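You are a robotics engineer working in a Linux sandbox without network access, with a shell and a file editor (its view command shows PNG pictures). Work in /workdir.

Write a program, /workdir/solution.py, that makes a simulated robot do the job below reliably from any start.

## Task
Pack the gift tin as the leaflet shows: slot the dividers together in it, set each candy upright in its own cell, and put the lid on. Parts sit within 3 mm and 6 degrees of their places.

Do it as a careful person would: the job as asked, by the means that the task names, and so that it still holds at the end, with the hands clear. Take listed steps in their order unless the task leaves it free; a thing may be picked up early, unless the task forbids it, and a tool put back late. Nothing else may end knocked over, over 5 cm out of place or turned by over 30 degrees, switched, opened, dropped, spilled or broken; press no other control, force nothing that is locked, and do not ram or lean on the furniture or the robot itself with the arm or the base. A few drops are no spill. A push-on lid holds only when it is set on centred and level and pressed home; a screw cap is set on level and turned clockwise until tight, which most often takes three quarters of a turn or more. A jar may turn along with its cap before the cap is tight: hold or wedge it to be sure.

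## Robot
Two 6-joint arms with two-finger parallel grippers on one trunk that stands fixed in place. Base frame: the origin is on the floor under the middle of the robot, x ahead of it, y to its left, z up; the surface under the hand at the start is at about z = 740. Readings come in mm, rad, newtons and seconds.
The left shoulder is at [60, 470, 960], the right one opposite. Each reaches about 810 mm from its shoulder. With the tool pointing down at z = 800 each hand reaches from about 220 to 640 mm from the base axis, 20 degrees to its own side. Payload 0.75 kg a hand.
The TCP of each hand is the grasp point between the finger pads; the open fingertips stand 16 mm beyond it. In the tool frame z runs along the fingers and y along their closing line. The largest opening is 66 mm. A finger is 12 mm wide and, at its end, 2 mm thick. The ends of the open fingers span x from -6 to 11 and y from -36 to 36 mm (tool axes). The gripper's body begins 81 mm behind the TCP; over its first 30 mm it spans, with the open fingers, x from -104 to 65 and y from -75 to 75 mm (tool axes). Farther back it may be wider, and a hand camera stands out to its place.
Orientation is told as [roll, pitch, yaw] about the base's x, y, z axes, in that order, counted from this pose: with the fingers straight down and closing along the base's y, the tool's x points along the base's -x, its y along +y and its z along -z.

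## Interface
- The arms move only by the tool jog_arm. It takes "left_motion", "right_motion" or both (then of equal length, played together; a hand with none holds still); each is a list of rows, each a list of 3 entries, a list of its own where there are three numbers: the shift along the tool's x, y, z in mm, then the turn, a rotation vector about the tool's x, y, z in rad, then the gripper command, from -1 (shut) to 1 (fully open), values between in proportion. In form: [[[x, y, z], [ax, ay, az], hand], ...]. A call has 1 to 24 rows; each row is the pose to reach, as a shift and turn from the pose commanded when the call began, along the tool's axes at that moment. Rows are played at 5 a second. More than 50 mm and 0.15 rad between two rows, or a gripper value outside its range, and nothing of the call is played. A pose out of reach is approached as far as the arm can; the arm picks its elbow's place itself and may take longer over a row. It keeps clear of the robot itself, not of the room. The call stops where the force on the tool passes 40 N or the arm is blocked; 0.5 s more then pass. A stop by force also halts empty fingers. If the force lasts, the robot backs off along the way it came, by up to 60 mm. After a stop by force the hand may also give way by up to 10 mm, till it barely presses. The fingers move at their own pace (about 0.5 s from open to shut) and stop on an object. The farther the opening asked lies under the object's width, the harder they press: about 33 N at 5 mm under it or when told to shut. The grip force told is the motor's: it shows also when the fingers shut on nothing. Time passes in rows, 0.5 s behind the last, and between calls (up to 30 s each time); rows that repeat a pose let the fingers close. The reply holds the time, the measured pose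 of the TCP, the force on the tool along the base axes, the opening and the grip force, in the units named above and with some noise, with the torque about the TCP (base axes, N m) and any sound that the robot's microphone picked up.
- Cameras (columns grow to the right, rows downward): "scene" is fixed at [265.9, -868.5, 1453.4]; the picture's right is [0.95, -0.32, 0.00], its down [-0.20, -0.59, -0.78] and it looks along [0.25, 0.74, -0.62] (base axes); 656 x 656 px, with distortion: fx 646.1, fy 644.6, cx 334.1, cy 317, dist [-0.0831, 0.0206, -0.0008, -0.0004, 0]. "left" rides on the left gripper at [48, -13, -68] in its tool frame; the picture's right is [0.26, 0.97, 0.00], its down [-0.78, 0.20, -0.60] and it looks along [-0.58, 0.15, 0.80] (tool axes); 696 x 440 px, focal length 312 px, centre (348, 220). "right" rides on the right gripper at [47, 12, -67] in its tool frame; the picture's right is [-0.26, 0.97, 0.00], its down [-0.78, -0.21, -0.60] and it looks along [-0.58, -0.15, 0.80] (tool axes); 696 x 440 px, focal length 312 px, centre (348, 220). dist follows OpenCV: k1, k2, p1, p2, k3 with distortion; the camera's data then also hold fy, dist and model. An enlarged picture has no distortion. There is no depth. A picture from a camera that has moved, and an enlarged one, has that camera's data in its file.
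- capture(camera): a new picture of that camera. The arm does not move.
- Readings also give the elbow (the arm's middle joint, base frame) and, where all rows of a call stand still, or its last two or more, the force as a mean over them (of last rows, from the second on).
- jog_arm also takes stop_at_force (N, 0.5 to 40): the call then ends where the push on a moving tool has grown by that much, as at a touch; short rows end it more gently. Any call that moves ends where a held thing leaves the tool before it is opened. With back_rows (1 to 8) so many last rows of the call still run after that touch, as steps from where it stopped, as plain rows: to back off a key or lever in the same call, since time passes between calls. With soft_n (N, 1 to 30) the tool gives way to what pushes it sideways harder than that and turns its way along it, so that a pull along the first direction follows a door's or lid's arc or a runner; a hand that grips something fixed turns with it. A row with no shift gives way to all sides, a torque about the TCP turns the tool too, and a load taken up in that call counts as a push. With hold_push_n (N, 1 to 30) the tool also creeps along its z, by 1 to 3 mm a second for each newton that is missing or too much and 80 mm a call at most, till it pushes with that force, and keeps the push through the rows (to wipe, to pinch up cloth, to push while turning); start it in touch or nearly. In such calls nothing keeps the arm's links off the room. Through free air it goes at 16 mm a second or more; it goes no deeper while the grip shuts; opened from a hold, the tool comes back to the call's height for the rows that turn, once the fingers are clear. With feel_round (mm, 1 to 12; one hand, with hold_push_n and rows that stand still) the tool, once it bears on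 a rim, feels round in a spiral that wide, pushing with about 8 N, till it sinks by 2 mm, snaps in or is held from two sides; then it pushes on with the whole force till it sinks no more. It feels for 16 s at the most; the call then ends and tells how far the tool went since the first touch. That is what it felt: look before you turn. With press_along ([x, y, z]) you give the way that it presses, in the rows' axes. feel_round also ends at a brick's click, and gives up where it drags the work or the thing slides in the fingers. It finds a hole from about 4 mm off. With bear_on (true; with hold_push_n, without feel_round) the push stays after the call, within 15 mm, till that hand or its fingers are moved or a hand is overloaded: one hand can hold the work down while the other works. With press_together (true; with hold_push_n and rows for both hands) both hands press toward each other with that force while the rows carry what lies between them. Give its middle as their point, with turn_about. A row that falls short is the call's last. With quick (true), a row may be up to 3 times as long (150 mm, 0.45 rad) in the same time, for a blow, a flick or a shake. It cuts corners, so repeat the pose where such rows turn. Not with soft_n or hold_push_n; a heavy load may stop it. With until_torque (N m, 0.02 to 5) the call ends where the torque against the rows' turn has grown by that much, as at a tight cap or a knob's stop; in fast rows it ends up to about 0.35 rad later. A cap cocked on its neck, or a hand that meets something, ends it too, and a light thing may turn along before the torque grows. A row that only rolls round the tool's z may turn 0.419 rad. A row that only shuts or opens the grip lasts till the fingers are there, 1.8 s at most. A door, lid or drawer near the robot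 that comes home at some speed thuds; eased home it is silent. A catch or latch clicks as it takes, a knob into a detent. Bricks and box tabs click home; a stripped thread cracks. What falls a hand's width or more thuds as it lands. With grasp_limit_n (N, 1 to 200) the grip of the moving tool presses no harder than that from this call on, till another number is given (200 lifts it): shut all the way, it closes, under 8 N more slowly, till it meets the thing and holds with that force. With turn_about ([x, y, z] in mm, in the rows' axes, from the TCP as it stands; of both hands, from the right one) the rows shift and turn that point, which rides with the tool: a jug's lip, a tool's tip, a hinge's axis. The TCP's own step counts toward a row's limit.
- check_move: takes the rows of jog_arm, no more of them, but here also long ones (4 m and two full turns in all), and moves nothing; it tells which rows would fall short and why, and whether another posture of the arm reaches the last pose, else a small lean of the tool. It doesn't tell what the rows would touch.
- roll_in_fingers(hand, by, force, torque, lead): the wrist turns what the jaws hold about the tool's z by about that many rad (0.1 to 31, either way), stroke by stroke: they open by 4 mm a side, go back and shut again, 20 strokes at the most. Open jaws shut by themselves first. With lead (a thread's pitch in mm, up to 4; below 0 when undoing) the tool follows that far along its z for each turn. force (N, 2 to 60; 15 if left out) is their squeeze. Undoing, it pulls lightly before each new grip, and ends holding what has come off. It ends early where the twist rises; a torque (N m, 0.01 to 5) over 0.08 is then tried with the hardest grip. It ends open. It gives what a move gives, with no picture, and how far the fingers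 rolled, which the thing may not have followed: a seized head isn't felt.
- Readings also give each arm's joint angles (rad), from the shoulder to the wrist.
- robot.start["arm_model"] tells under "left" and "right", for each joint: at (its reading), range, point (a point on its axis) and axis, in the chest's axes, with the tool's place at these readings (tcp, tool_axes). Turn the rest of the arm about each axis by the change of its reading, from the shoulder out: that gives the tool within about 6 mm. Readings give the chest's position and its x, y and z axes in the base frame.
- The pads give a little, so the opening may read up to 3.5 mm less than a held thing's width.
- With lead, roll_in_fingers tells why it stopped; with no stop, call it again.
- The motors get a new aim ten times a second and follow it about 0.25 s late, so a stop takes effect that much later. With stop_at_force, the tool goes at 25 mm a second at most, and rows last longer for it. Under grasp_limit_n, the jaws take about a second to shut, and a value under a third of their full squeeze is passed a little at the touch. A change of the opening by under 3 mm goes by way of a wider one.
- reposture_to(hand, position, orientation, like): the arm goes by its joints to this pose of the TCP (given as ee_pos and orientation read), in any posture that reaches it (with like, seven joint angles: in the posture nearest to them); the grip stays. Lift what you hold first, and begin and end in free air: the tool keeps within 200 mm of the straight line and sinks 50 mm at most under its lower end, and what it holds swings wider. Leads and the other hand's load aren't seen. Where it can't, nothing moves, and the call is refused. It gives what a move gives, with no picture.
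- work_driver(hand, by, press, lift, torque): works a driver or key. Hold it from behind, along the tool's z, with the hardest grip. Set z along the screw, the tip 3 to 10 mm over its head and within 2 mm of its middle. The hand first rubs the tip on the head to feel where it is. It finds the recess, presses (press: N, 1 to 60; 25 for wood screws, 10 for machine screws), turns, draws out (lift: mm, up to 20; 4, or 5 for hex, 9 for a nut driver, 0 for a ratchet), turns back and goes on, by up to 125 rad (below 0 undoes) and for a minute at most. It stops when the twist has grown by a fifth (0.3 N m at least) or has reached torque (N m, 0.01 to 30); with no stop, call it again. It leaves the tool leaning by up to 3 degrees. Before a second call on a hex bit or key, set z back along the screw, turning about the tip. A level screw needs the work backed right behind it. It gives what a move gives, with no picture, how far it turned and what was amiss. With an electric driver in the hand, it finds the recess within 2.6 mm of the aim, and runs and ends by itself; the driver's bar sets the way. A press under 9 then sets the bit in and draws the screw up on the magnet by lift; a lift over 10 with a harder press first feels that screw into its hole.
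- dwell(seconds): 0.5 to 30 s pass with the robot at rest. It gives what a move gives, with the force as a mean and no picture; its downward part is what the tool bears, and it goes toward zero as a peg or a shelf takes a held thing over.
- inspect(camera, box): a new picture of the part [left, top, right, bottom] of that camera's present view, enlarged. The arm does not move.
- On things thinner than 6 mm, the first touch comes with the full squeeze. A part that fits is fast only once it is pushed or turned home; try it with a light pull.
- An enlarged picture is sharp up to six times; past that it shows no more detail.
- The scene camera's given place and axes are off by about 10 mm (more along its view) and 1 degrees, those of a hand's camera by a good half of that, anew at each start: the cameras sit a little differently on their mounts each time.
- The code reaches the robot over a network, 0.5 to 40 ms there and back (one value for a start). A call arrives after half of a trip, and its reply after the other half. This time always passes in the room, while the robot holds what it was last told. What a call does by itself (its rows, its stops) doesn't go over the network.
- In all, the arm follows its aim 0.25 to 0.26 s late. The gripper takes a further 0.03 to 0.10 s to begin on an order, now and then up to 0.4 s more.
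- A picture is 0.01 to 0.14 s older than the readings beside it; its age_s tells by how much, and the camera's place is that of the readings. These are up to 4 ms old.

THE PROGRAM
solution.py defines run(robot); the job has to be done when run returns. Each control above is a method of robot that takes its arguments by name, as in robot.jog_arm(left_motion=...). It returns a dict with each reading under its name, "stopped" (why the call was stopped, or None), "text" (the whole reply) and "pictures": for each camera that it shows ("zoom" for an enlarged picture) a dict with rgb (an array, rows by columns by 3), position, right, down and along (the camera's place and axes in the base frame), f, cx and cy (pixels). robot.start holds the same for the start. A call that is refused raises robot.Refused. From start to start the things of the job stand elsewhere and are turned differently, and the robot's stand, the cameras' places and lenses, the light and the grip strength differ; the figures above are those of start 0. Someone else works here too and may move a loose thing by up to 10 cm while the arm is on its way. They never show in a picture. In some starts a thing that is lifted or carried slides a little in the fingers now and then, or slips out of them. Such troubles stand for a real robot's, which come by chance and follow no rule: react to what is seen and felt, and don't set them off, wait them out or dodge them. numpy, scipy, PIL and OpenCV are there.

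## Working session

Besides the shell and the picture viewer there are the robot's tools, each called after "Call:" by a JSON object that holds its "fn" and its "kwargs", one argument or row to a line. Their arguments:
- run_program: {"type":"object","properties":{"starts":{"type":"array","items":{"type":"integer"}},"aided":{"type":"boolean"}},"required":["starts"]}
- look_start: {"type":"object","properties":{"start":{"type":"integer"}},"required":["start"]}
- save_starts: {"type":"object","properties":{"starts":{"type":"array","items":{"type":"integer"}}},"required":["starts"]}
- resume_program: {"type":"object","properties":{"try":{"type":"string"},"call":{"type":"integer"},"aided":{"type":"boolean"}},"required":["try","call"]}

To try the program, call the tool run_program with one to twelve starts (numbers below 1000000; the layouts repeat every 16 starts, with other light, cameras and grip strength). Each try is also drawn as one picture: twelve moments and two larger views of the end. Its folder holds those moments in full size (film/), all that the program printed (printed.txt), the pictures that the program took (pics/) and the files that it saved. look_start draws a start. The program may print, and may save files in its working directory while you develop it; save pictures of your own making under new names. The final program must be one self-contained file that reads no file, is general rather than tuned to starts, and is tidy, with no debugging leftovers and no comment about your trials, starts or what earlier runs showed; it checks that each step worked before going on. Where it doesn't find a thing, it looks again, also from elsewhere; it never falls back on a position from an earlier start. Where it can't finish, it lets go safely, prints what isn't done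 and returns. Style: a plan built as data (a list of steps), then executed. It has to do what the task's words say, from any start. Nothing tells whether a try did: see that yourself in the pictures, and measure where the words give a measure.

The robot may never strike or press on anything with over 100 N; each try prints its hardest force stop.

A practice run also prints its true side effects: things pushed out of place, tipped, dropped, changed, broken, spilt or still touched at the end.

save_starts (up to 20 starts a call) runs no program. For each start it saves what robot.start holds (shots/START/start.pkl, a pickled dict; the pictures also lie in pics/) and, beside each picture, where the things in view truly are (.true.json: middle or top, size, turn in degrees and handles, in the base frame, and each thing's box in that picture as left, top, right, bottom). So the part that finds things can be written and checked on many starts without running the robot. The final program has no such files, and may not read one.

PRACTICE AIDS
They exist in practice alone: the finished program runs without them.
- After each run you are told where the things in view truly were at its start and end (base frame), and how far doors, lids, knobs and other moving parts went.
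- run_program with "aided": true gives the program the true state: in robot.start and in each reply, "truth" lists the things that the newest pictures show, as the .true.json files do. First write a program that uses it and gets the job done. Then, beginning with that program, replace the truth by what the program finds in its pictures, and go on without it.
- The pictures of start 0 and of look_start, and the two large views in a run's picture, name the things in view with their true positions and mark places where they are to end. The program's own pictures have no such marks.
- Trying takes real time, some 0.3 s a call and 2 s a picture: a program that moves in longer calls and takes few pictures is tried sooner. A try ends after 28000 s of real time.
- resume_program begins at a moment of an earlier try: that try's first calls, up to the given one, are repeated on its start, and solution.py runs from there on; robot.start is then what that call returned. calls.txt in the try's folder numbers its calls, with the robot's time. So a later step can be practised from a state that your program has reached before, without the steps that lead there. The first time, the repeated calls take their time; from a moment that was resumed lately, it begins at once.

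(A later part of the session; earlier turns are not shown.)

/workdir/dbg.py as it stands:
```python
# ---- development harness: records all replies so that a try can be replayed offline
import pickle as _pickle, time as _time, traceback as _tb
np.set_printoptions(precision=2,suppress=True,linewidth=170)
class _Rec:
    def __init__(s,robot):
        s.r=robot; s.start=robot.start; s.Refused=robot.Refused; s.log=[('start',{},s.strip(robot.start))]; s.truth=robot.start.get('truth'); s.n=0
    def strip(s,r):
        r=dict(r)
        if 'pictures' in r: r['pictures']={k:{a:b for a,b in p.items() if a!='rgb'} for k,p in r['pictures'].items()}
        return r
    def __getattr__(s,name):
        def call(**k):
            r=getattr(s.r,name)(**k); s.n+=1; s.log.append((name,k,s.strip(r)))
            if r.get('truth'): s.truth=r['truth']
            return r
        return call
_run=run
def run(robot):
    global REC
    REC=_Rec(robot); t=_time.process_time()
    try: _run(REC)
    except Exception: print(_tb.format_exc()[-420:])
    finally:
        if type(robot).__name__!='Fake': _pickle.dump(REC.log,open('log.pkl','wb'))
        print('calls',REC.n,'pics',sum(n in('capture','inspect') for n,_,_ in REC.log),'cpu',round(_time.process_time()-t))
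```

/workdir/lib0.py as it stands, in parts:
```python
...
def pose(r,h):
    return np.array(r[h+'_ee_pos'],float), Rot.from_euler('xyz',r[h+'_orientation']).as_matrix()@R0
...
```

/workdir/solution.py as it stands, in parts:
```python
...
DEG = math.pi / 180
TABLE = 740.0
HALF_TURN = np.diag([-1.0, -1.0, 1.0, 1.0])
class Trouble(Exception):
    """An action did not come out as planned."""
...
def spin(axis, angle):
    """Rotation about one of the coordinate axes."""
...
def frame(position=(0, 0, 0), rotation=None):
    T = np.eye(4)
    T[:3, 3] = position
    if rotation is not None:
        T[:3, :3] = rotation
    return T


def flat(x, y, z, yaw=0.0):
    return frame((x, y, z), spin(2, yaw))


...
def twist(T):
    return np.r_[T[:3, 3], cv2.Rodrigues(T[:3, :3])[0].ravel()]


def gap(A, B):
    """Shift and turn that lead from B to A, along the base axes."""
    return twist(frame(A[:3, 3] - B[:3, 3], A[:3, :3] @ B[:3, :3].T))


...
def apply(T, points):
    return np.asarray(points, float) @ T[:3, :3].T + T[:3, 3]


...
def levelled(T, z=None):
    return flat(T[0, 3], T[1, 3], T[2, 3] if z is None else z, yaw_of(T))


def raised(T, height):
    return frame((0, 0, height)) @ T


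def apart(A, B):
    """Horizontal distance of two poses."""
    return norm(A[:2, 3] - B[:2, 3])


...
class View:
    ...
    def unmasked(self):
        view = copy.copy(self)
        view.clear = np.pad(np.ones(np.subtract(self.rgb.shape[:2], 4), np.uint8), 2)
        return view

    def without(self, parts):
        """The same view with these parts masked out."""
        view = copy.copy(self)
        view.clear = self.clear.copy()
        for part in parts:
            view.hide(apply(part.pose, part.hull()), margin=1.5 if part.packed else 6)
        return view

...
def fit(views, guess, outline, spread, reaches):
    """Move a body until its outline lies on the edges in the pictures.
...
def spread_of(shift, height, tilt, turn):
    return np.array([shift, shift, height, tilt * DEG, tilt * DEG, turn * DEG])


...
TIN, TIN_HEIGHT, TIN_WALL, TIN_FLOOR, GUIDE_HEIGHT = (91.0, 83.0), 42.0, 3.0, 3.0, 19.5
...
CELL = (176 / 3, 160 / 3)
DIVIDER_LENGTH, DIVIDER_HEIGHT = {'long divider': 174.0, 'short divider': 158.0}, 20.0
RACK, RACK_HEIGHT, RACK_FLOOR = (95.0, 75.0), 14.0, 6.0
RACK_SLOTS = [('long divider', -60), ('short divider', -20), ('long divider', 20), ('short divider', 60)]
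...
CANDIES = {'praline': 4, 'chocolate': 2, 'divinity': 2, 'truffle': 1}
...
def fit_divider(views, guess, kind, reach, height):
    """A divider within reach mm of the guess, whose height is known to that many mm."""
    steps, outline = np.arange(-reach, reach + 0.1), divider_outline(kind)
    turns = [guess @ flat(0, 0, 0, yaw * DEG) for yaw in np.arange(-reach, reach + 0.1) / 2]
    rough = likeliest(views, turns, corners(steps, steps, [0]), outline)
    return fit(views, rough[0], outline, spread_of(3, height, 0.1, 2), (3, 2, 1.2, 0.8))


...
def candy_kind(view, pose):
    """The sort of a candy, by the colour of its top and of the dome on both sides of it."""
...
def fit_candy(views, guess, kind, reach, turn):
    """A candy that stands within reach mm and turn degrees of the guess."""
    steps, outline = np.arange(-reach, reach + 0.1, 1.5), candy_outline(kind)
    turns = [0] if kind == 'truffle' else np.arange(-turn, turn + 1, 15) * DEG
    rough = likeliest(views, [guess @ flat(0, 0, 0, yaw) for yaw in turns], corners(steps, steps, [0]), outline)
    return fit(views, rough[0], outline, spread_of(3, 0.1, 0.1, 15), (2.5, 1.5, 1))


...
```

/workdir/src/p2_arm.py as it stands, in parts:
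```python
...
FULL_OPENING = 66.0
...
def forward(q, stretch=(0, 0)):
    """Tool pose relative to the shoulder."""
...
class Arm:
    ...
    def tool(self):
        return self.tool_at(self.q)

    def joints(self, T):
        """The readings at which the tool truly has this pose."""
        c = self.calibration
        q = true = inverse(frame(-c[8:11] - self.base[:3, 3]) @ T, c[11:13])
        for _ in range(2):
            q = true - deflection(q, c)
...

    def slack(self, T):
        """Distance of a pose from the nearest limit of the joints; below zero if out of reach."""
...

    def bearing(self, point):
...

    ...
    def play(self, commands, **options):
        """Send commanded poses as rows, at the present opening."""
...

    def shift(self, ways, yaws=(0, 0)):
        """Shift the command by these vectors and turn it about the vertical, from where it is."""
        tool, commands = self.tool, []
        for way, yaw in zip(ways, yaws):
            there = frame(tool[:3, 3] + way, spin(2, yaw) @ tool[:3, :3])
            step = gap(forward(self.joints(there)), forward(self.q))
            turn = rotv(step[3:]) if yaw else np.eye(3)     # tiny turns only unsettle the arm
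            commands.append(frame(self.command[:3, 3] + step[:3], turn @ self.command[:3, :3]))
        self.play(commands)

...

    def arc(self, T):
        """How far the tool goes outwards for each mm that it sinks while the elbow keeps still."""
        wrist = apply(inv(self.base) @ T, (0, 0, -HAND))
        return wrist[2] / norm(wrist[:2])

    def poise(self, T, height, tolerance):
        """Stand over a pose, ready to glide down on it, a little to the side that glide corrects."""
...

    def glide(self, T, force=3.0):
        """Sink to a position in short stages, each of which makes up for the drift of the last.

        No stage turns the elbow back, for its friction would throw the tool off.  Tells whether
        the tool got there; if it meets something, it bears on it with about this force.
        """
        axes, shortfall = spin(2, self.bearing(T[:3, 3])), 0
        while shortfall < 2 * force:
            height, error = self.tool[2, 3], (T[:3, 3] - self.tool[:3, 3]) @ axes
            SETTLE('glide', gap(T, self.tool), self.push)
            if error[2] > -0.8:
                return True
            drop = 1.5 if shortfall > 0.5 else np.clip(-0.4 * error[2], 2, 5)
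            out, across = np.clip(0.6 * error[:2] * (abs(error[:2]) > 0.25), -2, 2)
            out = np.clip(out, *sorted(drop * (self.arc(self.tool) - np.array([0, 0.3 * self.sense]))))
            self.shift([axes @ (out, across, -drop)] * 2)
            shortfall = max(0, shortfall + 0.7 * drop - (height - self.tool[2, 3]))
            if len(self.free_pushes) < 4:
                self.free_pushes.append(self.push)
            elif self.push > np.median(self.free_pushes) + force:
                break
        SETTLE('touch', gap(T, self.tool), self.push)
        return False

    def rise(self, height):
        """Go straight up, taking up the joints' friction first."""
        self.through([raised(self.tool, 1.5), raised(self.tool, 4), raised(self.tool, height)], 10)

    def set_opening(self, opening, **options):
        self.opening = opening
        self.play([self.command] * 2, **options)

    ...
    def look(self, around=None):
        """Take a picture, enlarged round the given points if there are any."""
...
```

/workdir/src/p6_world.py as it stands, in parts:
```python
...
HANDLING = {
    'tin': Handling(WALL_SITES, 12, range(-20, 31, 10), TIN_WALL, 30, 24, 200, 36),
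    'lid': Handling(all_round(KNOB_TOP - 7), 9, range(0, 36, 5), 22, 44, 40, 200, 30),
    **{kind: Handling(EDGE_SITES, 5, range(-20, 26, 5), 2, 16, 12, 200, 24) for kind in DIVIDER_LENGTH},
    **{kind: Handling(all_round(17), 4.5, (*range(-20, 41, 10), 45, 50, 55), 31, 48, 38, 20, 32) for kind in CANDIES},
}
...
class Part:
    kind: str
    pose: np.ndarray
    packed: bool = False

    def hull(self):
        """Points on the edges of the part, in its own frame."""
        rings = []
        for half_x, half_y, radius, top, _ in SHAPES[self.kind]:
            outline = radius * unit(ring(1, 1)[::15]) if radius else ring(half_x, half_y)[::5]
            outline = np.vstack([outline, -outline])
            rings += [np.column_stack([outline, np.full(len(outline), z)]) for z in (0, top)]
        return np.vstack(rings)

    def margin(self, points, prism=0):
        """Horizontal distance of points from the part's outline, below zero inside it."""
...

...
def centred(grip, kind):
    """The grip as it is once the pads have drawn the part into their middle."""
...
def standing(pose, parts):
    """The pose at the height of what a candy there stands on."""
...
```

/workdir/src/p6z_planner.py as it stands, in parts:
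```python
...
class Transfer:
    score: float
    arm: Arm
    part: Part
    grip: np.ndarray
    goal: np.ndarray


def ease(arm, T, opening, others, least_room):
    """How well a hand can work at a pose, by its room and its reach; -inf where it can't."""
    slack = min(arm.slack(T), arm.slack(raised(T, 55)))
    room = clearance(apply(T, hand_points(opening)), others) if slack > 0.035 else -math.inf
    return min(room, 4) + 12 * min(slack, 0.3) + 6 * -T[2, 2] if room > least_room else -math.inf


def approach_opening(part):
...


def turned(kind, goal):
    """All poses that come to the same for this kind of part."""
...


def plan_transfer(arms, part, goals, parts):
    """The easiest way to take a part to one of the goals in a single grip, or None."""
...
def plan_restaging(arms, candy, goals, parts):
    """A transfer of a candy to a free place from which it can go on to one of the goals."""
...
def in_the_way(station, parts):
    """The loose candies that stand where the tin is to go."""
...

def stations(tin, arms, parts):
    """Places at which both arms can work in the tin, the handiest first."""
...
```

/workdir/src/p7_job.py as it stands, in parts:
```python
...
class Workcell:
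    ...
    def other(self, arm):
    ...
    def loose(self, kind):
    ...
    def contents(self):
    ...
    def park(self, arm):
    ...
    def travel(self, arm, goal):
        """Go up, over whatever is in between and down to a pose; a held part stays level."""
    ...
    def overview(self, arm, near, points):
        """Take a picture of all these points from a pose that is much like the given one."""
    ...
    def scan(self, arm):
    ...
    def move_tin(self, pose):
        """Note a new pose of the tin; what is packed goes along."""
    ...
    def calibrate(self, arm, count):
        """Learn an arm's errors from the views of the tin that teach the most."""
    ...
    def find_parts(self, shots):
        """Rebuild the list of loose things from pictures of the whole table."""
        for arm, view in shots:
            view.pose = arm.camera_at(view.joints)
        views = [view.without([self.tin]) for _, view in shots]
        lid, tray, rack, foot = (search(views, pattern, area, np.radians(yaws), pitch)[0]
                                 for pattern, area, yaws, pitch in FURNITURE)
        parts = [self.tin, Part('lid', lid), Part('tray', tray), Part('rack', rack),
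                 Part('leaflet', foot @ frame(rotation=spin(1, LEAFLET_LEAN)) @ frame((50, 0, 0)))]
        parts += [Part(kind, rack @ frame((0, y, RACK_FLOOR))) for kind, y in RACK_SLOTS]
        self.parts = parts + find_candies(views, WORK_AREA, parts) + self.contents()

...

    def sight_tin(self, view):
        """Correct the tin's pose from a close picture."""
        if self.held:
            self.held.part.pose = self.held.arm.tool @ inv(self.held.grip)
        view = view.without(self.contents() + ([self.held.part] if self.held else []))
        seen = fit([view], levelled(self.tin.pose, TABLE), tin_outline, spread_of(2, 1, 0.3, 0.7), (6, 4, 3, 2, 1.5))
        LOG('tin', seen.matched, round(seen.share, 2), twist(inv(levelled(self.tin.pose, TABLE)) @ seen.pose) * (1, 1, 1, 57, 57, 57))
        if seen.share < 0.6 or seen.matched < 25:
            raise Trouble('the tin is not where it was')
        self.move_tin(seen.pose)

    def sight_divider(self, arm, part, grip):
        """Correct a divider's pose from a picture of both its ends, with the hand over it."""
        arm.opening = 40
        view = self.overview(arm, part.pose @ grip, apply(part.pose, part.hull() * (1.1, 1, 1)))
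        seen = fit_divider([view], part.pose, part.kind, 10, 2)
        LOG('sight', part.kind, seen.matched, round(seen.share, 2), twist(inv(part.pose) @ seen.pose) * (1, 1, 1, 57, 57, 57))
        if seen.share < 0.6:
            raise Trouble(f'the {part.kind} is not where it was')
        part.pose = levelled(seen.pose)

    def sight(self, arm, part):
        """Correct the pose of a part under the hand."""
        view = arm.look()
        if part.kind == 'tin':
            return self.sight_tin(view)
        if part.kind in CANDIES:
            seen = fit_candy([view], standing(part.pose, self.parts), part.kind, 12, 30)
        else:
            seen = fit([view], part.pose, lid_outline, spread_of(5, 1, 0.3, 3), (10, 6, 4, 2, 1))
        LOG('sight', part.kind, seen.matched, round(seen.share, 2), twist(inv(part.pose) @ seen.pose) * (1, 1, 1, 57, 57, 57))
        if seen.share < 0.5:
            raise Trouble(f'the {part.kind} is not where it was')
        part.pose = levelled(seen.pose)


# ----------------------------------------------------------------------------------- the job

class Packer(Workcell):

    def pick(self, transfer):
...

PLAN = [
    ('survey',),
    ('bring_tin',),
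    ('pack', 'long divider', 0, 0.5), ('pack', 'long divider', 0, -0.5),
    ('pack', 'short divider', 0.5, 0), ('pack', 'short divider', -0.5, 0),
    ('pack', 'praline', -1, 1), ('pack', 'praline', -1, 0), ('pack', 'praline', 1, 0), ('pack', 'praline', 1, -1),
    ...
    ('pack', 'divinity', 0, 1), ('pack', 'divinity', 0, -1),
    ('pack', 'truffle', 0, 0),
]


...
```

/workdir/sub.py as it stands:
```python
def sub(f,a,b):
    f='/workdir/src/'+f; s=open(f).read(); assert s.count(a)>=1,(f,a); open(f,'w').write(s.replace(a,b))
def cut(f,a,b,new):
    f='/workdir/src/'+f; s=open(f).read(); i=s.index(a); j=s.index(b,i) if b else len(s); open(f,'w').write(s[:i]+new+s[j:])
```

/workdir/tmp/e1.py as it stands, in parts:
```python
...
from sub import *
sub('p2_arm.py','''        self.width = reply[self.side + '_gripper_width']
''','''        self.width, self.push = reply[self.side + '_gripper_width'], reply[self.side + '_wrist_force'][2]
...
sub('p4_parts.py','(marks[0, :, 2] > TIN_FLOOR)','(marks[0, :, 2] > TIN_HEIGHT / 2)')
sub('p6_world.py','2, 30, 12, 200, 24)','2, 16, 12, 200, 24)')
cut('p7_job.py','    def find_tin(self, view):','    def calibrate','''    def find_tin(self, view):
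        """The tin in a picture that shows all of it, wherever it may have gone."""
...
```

View /workdir/tmp/a.png

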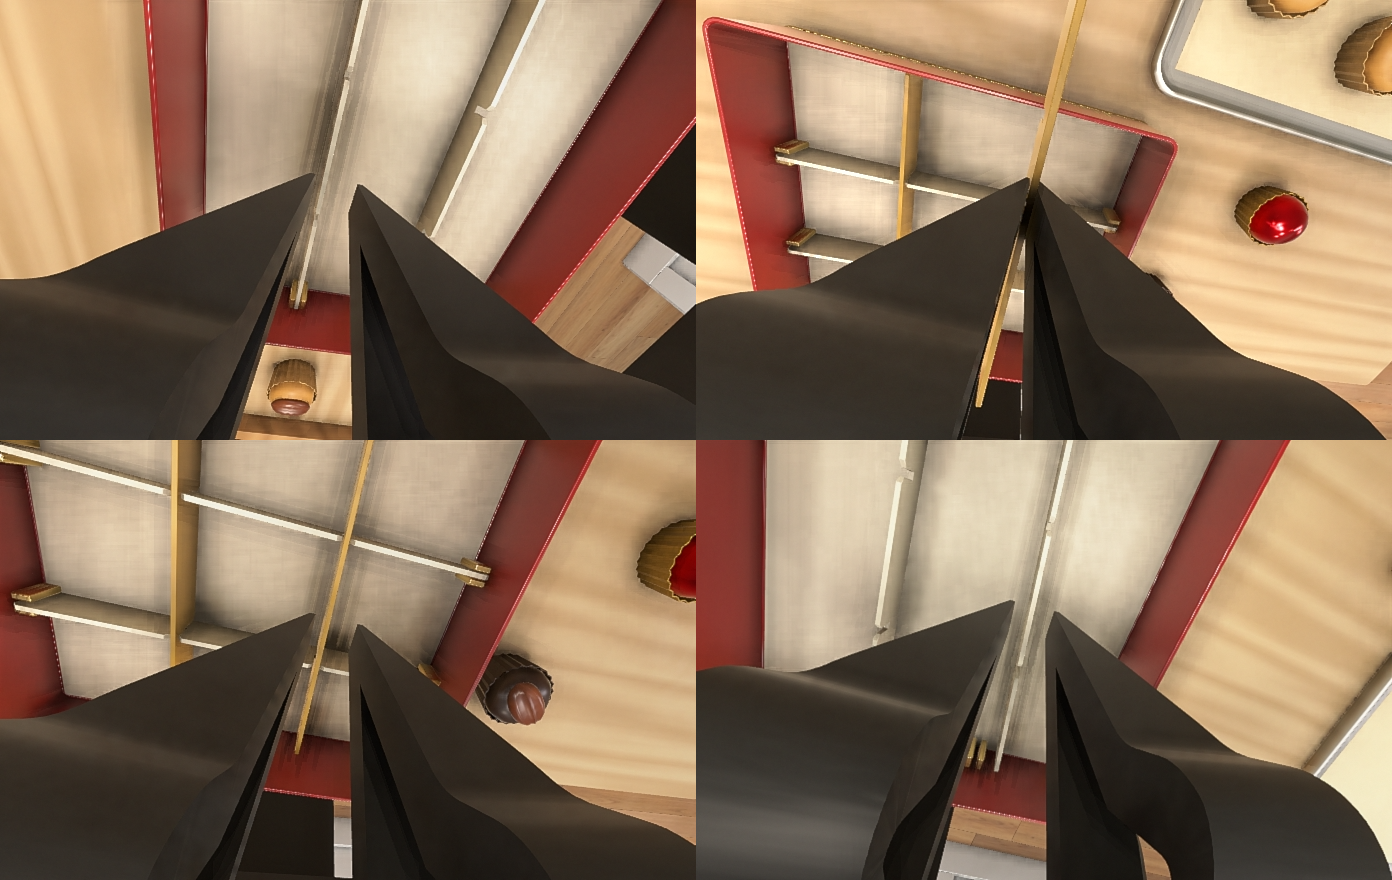

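```bash
cd /workdir && cat > tmp/e.py <<'E'
import sys; sys.path.insert(0,'/workdir')
from sub import *
cut('p2_arm.py','    def shift(self','    def arc(','''    def shift(self, way, rolls=(0, 0), **options):
        """Shift the command by a vector and roll it to these angles; other turns unsettle the arm."""
        step = forward(self.joints(frame(way) @ self.tool))[:3, 3] - forward(self.q)[:3, 3]
        self.play([frame(step) @ self.command @ flat(0, 0, 0, roll * DEG) for roll in rolls], **options)

''')
cut('p2_arm.py','        axes, shortfall = spin','    def rise','''        axes, shortfall = spin(2, self.bearing(T[:3, 3])), 0
        while shortfall < 2 * force:
            height, error = self.tool[2, 3], (T[:3, 3] - self.tool[:3, 3]) @ axes
            SETTLE('glide', gap(T, self.tool), self.push)
            if error[2] > -0.8:
                return True
            drop = 1.5 if shortfall > 0.5 or self.load > 1.5 else np.clip(-0.4 * error[2], 2, 6)
            out, across = np.clip(0.6 * error[:2] * (abs(error[:2]) > 0.25), -1.5, 1.5)
            arc = self.arc(self.tool)
            self.shift(axes @ (np.clip(out, *sorted((arc * drop, (arc - 0.25 * self.sense) * drop))), across, -drop))
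            shortfall = max(0, shortfall + 0.7 * drop - (height - self.tool[2, 3]))
            if len(self.free_pushes) < 3:
                self.free_pushes.append(self.push)
            elif self.load > force:
                break
        SETTLE('touch', gap(T, self.tool), self.push)
        return False

    @property
    def load(self):
        """The force with which the sinking tool bears on something."""
        return self.push - np.median(self.free_pushes or [self.push])

''')
sub('p6_world.py','''    packed: bool = False

''','''    place: np.ndarray = None    # where it belongs in the tin's frame, once it is there

    @property
    def packed(self):
        return self.place is not None

''')
sub('p6z_planner.py','''    return min(room, 4) + 12 * min(slack, 0.3) + 6 * -T[2, 2] if room > least_room else -math.inf
''','''    if room < least_room:
        return -math.inf
    return min(room, 4) + 12 * min(slack, 0.3) + 4 * min(arm.joints(T)[2], 1.1) - 6 * T[2, 2]
''')
sub('p6z_planner.py','''    slack = min(arm.slack(T), arm.slack(raised(T, 55)))''','''    slack = min(arm.slack(T), arm.slack(raised(T, 60)))''')
sub('p6z_planner.py','''    goal: np.ndarray

''','''    goal: np.ndarray
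    place: np.ndarray = None    # the goal in the tin's frame, for parts that are packed

''')
cut('p7_job.py','    def sight_tin(','PLAN = [','''    def sight_tin(self, view):
        """Correct the tin's pose from a close picture."""
        if self.held:
            self.held.part.pose = self.held.arm.tool @ inv(self.held.grip)
        view = view.without(self.contents() + ([self.held.part] if self.held else []))
        seen = fit([view], levelled(self.tin.pose, TABLE), tin_outline, spread_of(2, 1, 0.3, 0.7), (6, 4, 3, 2, 1.5))
        FIT('tin', seen, levelled(self.tin.pose, TABLE))
        if seen.share < 0.6 or seen.matched < 20:
            raise Trouble('the tin is not where it was')
        self.move_tin(seen.pose)

    def sight(self, part, view):
        """Correct the pose of a part from a close picture."""
        if part is self.tin:
            return self.sight_tin(view)
        if part.kind in CANDIES:
            guess = part.pose if part.packed else standing(part.pose, self.parts)
            seen = fit_candy([view], guess, part.kind, 12, 30)
            LOG('   kind', candy_kind(view, seen.pose))
        elif part.kind in DIVIDER_LENGTH:
            seen = fit_divider([view], part.pose, part.kind, 10, 0.3 if part.packed else 2)
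        else:
            seen = fit([view], part.pose, lid_outline, spread_of(5, 1, 0.3, 3), (10, 6, 4, 2, 1))
        FIT(part.kind, seen, part.pose)
        if seen.share < 0.5:
            raise Trouble(f'the {part.kind} is not where it was')
        part.pose = seen.pose if part.packed else levelled(seen.pose)

    def sight_held(self):
        """Correct the grip from a picture of the part in the hand."""
        arm, part = self.held.arm, self.held.part
        part.pose = arm.tool @ inv(self.held.grip)
        if part.kind in CANDIES:
            view = arm.look(apply(part.pose, part.hull() * 1.3)).unmasked()
            seen = fit_candy([view], part.pose, part.kind, 6, 15)
        else:
            seen = fit([arm.look()], part.pose, lid_outline, spread_of(2, 2, 3, 3), (6, 4, 2, 1))
        FIT('held', seen, part.pose)
        if seen.share > 0.5:
            part.pose = seen.pose
            self.held.grip = inv(part.pose) @ arm.tool

    def offset(self, part, place):
        """Shift and turn of a part from a place in the tin, in the axes of that place."""
        T = inv(self.tin.pose @ place) @ part.pose
        return twist(T if T[0, 0] > 0 else T @ HALF_TURN)

    def sits(self, part):
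        """Whether a packed part is at its place, with a margin for the errors of measuring."""
        offset = self.offset(part, part.place)
        LOG('   sits', part.kind, offset * (1, 1, 1, 57, 57, 57))
        turn = 0 if part.kind == 'truffle' else abs(offset[5])
        return norm(offset[:2]) < 2.2 and turn < {'long divider': 1.2, 'short divider': 3}.get(part.kind, 4) * DEG


# ----------------------------------------------------------------------------------- the job

class Packer(Workcell):

    def pick(self, transfer):
        arm, part, handling = transfer.arm, transfer.part, HANDLING[transfer.part.kind]
        self.park(self.other(arm))
        if part.kind in DIVIDER_LENGTH:
            arm.opening = 40
            self.sight(part, self.overview(arm, part.pose @ transfer.grip, apply(part.pose, part.hull() * (1.1, 1, 1))))
        arm.opening = approach_opening(part)
        self.travel(arm, raised(part.pose @ transfer.grip, handling.hover))
        if part.kind not in DIVIDER_LENGTH:
            self.sight(part, arm.look())
        grip = part.pose @ transfer.grip
        arm.poise(grip, handling.hover, 0.7 * DEG)
        if not arm.glide(grip) and arm.tool[2, 3] > grip[2, 3] + 3:
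            raise Trouble(f'the fingers met something on the way to the {part.kind}')
        before = arm.tool
        arm.set_opening(0, grasp_limit_n=handling.squeeze)
        LOG('   gripped', part.kind, arm.width, twist(inv(grip) @ before) * (1, 1, 1, 57, 57, 57), twist(inv(before) @ arm.tool)[:3])
        if abs(arm.width - handling.width) > 5:
            raise Trouble(f'the {part.kind} is not in the fingers')
        part.place, transfer.grip = None, centred(inv(part.pose) @ arm.tool, part.kind)
        self.held = transfer
        arm.rise(45 if self.tin.margin(part.pose[:3, 3]) < 0 and part is not self.tin else 25)

    def release(self):
        held, self.held = self.held, None
        held.part.pose, held.part.place = levelled(held.arm.tool @ inv(held.grip), held.goal[2, 3]), held.place
        LOG('   put', held.part.kind, twist(inv(held.goal) @ held.arm.tool @ inv(held.grip)) * (1, 1, 1, 57, 57, 57), held.arm.load)
        held.arm.set_opening(HANDLING[held.part.kind].release)
        held.arm.rise(50)

    def destination(self):
        """The tool pose that brings the held part to its goal."""
        if self.held.place is not None:
            self.held.goal = self.tin.pose @ self.held.place
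        return self.held.goal @ self.held.grip

    def set_down(self):
        """Stand the held part on the table or on the floor of the tin."""
        held, arm = self.held, self.held.arm
        rise = 24 if held.place is None else TIN_HEIGHT + 10
        self.travel(arm, raised(self.destination(), rise))
        if held.place is not None:
            self.sight_held()
            self.sight_tin(arm.look())
        final = self.destination()
        arm.poise(final, rise, 0.7 * DEG)
        arm.glide(raised(final, -3), 2.5)
        if arm.tool[2, 3] > final[2, 3] + 6:
            raise Trouble(f'the {held.part.kind} met something on the way down')

    def astray(self):
        """How far the held divider lies to the side of its slots."""
        offset = twist(inv(self.held.goal) @ self.held.arm.tool @ inv(self.held.grip))
        return abs(offset[1]) + abs(offset[5]) * (TIN[0] if self.held.part.kind == 'long divider' else CELL[1] / 2)

    def slot_in(self):
        """Lower a divider askew past the rim, then square into its slots, wiggling where it catches."""
        arm, rise = self.held.arm, TIN_HEIGHT + 16
        self.sight_tin(self.overview(arm, self.destination(), apply(self.tin.pose, self.tin.hull() * (0.9, 0.9, 1))))
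        final = self.destination()
        self.travel(arm, raised(final, rise))
        arm.poise(final, rise, 0.4 * DEG)
        arm.glide(raised(final, TIN_HEIGHT + 3))
        ENDS(self, 'rim')
        askew = math.degrees(gap(final, arm.tool)[5])
        arm.shift((0, 0, 0), (12, 12))
        arm.glide(raised(final, TIN_HEIGHT - 7))
        arm.shift((0, 0, 0), [-12 - askew] * 2)
        ENDS(self, 'inside')
        arm.glide(raised(final, 22))
        ENDS(self, 'gate')
        if self.astray() > 1.9:
            raise Trouble('the divider is off its slots')
        for swing in (1.5, 2, 2.5, 3, 0):
            arm.glide(raised(final, -3), 4)
            ENDS(self, 'touch')
            if arm.tool[2, 3] < final[2, 3] + 3.5 or not swing:
                break
            arm.shift((0, 0, 0), swing * np.array([1, 1, -1, -1, 0, 0]))
            ENDS(self, 'wiggled')
        else_height = arm.tool[2, 3] - final[2, 3]
        if else_height > 3.5:
            raise Trouble('the divider does not go in')
        arm.glide(raised(final, -5), 7)
        ENDS(self, 'home')
        self.sight_tin(arm.look())
        self.destination()
        ENDS(self, 'seen')
        if self.astray() > 2.8:
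            raise Trouble('the divider went past its slots')

    def press_on(self):
        """Set the lid on the tin and press it home."""
        arm, rise = self.held.arm, 30
        self.travel(arm, raised(self.destination(), rise))
        self.sight_held()
        final = self.destination()
        self.travel(arm, raised(final, rise))
        arm.look()
        arm.poise(final, rise, 0.4 * DEG)
        for force in (4, 4, 8, 14, 20, 28):
            arm.glide(raised(final, -25), force)
            LOG('   lid', twist(inv(self.held.goal) @ arm.tool @ inv(self.held.grip)) * (1, 1, 1, 57, 57, 57), arm.load)
            arm.look()

    def transfer(self, transfer):
        if transfer is None:
            raise Trouble('no grip reaches both places')
        kind = transfer.part.kind
        LOG('transfer', transfer.arm.side, kind, transfer.part.pose[:2, 3], '->', transfer.goal[:2, 3], 'lean', round(-math.degrees(math.asin(transfer.grip[2, 0]))), transfer.arm.joints(transfer.goal @ transfer.grip))
        self.pick(transfer)
        lower = self.slot_in if kind in DIVIDER_LENGTH else self.press_on if kind == 'lid' else self.set_down
        for attempt in range(6):
            try:
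                lower()
                return self.release()
            except Trouble as trouble:
                LOG('TROUBLE', trouble)
                if not self.held or abs(transfer.arm.width - HANDLING[kind].width) > 5:
                    raise
                transfer.arm.rise(50)
                if 'tin' in str(trouble):
                    self.calibrate(self.other(transfer.arm), 2)
                    self.park(self.other(transfer.arm))
        raise Trouble(f'the {kind} cannot be set down')

    def bring_tin(self):
        station = stations(self.tin, self.arms, self.parts)[0]
        if station is self.tin.pose:
            return
        for candy in in_the_way(station, self.parts):
            self.transfer(plan_restaging(self.arms, candy, [], self.parts + [Part('tin', station)]))
        self.transfer(plan_transfer(self.arms, self.tin, [station], self.parts))
        for arm in self.arms:
            self.calibrate(arm, 5)

    def bring(self, parts, place):
        """Take the handiest of these parts to a place in the tin; returns the transfer."""
        goals = turned(parts[0].kind, self.tin.pose @ place)
        options = [plan_transfer(self.arms, part, goals, self.parts) for part in parts]
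        if not any(options):
            self.transfer(plan_restaging(self.arms, parts[0], goals, self.parts))
            options = [plan_transfer(self.arms, parts[0], goals, self.parts)]
        chosen = max(options, key=lambda option: option.score if option else -math.inf)
        if chosen:
            chosen.place = inv(self.tin.pose) @ chosen.goal
        self.transfer(chosen)
        return chosen

    def pack(self, kind, column, row):
        place = flat(column * CELL[0], row * CELL[1], TIN_FLOOR, 90 * DEG * (kind == 'short divider'))
        parts = [part for part in self.contents() if part.kind == kind and apart(part.place, place) < 1]
        while not (parts and self.sits(parts[0])):
            if not parts + self.loose(kind):
                raise Trouble(f'no {kind} is in sight')
            done = self.bring(parts or self.loose(kind), place)
            parts, view = [done.part], done.arm.look()
            self.sight_tin(view)
            self.sight(done.part, view)
            HOOK('packed', self, done)

    def close(self):
        self.bring(self.loose('lid'), flat(0, 0, TIN_HEIGHT - 10))

    def recover(self):
        for arm in self.arms:
            if arm.tool[2, 3] < TABLE + 100:
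                arm.rise(50)
        self.held = None
        for arm in self.arms:
            self.park(arm)
            arm.set_opening(FULL_OPENING)
        self.calibrate(min(self.arms, key=lambda arm: apart(arm.base, self.tin.pose)), 2)
        self.find_parts(self.scan(self.left) + self.scan(self.right))


''')
sub('p7_job.py',"""    ('pack', 'truffle', 0, 0),
""","""    ('pack', 'truffle', 0, 0),
    ('close',),
""")
sub('p7_job.py',"""        parts += [Part(kind, rack @ frame((0, y, RACK_FLOOR))) for kind, y in RACK_SLOTS]
""","""        parts += [Part(kind, rack @ frame((0, y, RACK_FLOOR))) for kind, y in RACK_SLOTS]
""")
E
python tmp/e.py && cat > dev_run.py <<'E'
# ---- development hooks
_LOGS=[]
def LOG(*a):
    _LOGS.append(' '.join([f'[{REC.n}]']+[str(round(x,2) if isinstance(x,float) else x) for x in a]))
def SETTLE(w,e,f=''): _LOGS.append(f'[{REC.n}] ~{w} {e*(1,1,1,57,57,57)} {f}')
def FIT(w,s,g): LOG('   fit',w,s.matched,round(s.share,2),twist(inv(g)@s.pose)*(1,1,1,57,57,57))
def truth_report(P,kind=''):
    T=REC.truth or []
    tin=[t for t in T if t['name']=='gift tin']
    if not tin: return
    F=flat(*tin[0]['centre'][:2],TABLE,tin[0]['yaw']*DEG); out=[]
    if (inv(F)@P.tin.pose)[0,0]<0: F=F@HALF_TURN
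    for t in T:
        p=apply(inv(F),t['centre'])
        if t is not tin[0] and abs(p[0])<95 and abs(p[1])<90 and kind in t['name']:
            c=np.array(CELL)/(2 if 'divider' in t['name'] else 1); k=np.round(p[:2]/c); e=p[:2]-k*c
            out.append('%s%s(%.1f %.1f z%.0f y%.0f t%.0f)'%(t['name'].split()[-1 if 'pecan' in t['name'] else 0][:4],k.astype(int),*e,p[2],(t['yaw']-tin[0]['yaw']+45)%180-45,t.get('tilt',0)))
    LOG('TRUE',*out)
def HOOK(what,P,t=None):
    if what=='packed': truth_report(P,t.part.kind)
def ENDS(P,w):
    h=P.held; a=h.arm; half=DIVIDER_LENGTH[h.part.kind]/2
    e=twist(inv(h.goal)@a.tool@inv(h.grip)); LOG('  ',w,'ends %.1f %.1f along %.1f z %.1f F %.1f'%(e[1]+half*e[5],e[1]-half*e[5],e[0],e[2]+TIN_FLOOR,a.load))
def run(robot):
    P=Packer(robot); fails=0
    try:
        for i,(action,*arguments) in enumerate(PLAN):
            if i not in STEPS: continue
            LOG('==',action,*arguments)
            while True:
                try: getattr(P,action)(*arguments); break
                except Trouble as t:
                    LOG('TROUBLE!',t); fails+=1
                    if fails>FAILS: raise
                    P.recover()
    finally:
        truth_report(P)
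        open('notes.txt','w').write('\n'.join(_LOGS)+'\n')
STEPS=range(99); FAILS=2
E
python build.py dev_run.py dbg.py && python -m pyflakes solution.py 2>/dev/null | head
```

```text
(no output)
```

Call:
{"fn": "run_program", "kwargs": {
  "starts": [2,7],
  "aided": true
}}

```text
start 2: the program ran to its end; ended at 765 s after 449 calls; force stops 0; side effects: none; picture: runs/026_start2/film.png
truly, at the start (base frame, mm): gift tin middle [392.0, -86.0, 761.0], turned 18.0 degrees; short divider middle [373.0, 211.0, 756.0], turned 5.0 degrees; long divider middle [377.0, 171.0, 756.0], turned 5.0 degrees; short divider middle [381.0, 131.0, 756.0], turned 5.0 degrees; long divider middle [384.0, 91.0, 756.0], turned 5.0 degrees; pecan praline middle [454.0, -222.0, 755.0], turned 0.0 degrees; divinity candy middle [615.0, -273.0, 755.0], turned -50.0 degrees; pecan chocolate middle [608.0, -72.0, 755.0], turned 155.0 degrees; pecan praline middle [395.0, -377.0, 759.0], turned 92.0 degrees; foil truffle middle [681.0, -291.0, 755.0], turned 152.0 degrees; pecan praline middle [596.0, -434.0, 755.0], turned -165.0 degrees; pecan chocolate middle [602.0, -185.0, 755.0], turned 75.0 degrees; divinity candy middle [666.0, -153.0, 755.0], turned -120.0 degrees; pecan praline middle [420.0, -458.0, 759.0], turned 146.0 degrees; window lid middle [610.0, 182.0, 759.0], turned -89.0 degrees; candy tray middle [385.0, -367.0, 744.0], turned -85.0 degrees
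truly, at the end (base frame, mm): gift tin middle [355.0, -28.0, 761.0], turned 6.0 degrees; short divider middle [373.0, 211.0, 756.0], turned 5.0 degrees; long divider middle [345.0, 510.0, 761.0], turned 9.0 degrees; short divider middle [380.0, 132.0, 756.0], turned 5.0 degrees; long divider middle [353.0, -2.0, 753.0], turned -174.0 degrees; pecan praline middle [454.0, -222.0, 755.0], turned 0.0 degrees; divinity candy middle [615.0, -273.0, 755.0], turned -50.0 degrees; pecan praline middle [395.0, -377.0, 759.0], turned 92.0 degrees; foil truffle middle [681.0, -291.0, 755.0], turned 152.0 degrees; pecan praline middle [596.0, -434.0, 755.0], turned -165.0 degrees; pecan chocolate middle [602.0, -185.0, 755.0], turned 75.0 degrees; divinity candy middle [666.0, -153.0, 755.0], turned -120.0 degrees; pecan praline middle [420.0, -458.0, 759.0], turned 146.0 degrees; window lid middle [610.0, 182.0, 759.0], turned -89.0 degrees; divider block middle [379.0, 151.0, 747.0], turned -85.0 degrees; candy tray middle [385.0, -367.0, 744.0], turned -85.0 degrees
le "solution.py", line 1327, in pick
    self.sight(part, self.overview(arm, part.pose @ transfer.grip, apply(part.pose, part.hull() * (1.1, 1, 1))))
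    ~~~~~~~~~~^^^^^^^^^^^^^^^^^^^^^^^^^^^^^^^^^^^^^^^^^^^^^^^^^^^^^^^^^^^^^^^^^^^^^^^^^^^^^^^^^^^^^^^^^^^^^^^^^^
  File "solution.py", line 1288, in sight
    raise Trouble(f'the {part.kind} is not where it was')
<run_path>.Trouble: the long divider is not where it was

calls 449 pics 97 cpu 26

start 7: the program ran to its end; ended at 904 s after 597 calls; force stops 0; side effects: none; picture: runs/026_start7/film.png
truly, at the start (base frame, mm): gift tin middle [561.0, 142.0, 761.0], turned -180.0 degrees; short divider middle [424.0, 405.0, 756.0], turned -20.0 degrees; long divider middle [410.0, 367.0, 756.0], turned -20.0 degrees; short divider middle [397.0, 329.0, 756.0], turned -20.0 degrees; long divider middle [383.0, 292.0, 756.0], turned -20.0 degrees; pecan praline middle [434.0, -324.0, 755.0], turned -172.0 degrees; divinity candy middle [654.0, -320.0, 755.0], turned 134.0 degrees; pecan chocolate middle [386.0, 111.0, 755.0], turned -65.0 degrees; pecan praline middle [535.0, -158.0, 759.0], turned -110.0 degrees; foil truffle middle [316.0, 69.0, 755.0], turned -164.0 degrees; pecan praline middle [314.0, -74.0, 755.0], turned 98.0 degrees; pecan chocolate middle [598.0, 1.0, 755.0], turned 25.0 degrees; divinity candy middle [572.0, -89.0, 759.0], turned 3.0 degrees; pecan praline middle [685.0, -229.0, 755.0], turned -56.0 degrees; window lid middle [734.0, 407.0, 759.0], turned -4.0 degrees; candy tray middle [473.0, -169.0, 744.0], turned -90.0 degrees
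truly, at the end (base frame, mm): gift tin middle [359.0, 50.0, 761.0], turned -178.0 degrees; short divider middle [424.0, 405.0, 756.0], turned -20.0 degrees; long divider middle [410.0, 367.0, 756.0], turned -20.0 degrees; short divider middle [397.0, 330.0, 756.0], turned -20.0 degrees; long divider middle [335.0, 510.0, 750.0], turned 7.0 degrees; pecan praline middle [434.0, -324.0, 755.0], turned -172.0 degrees; divinity candy middle [654.0, -320.0, 755.0], turned 134.0 degrees; pecan chocolate middle [439.0, -140.0, 759.0], turned -5.0 degrees; pecan praline middle [535.0, -158.0, 759.0], turned -110.0 degrees; foil truffle middle [435.0, -222.0, 759.0], turned -97.0 degrees; pecan praline middle [314.0, -74.0, 755.0], turned 98.0 degrees; pecan chocolate middle [598.0, 1.0, 755.0], turned 25.0 degrees; divinity candy middle [572.0, -89.0, 759.0], turned 3.0 degrees; pecan praline middle [685.0, -229.0, 755.0], turned -56.0 degrees; window lid middle [734.0, 407.0, 759.0], turned -4.0 degrees; divider block middle [404.0, 348.0, 747.0], turned -110.0 degrees
le "solution.py", line 1327, in pick
    self.sight(part, self.overview(arm, part.pose @ transfer.grip, apply(part.pose, part.hull() * (1.1, 1, 1))))
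    ~~~~~~~~~~^^^^^^^^^^^^^^^^^^^^^^^^^^^^^^^^^^^^^^^^^^^^^^^^^^^^^^^^^^^^^^^^^^^^^^^^^^^^^^^^^^^^^^^^^^^^^^^^^^
  File "solution.py", line 1288, in sight
    raise Trouble(f'the {part.kind} is not where it was')
<run_path>.Trouble: the long divider is not where it was

calls 597 pics 99 cpu 25
```

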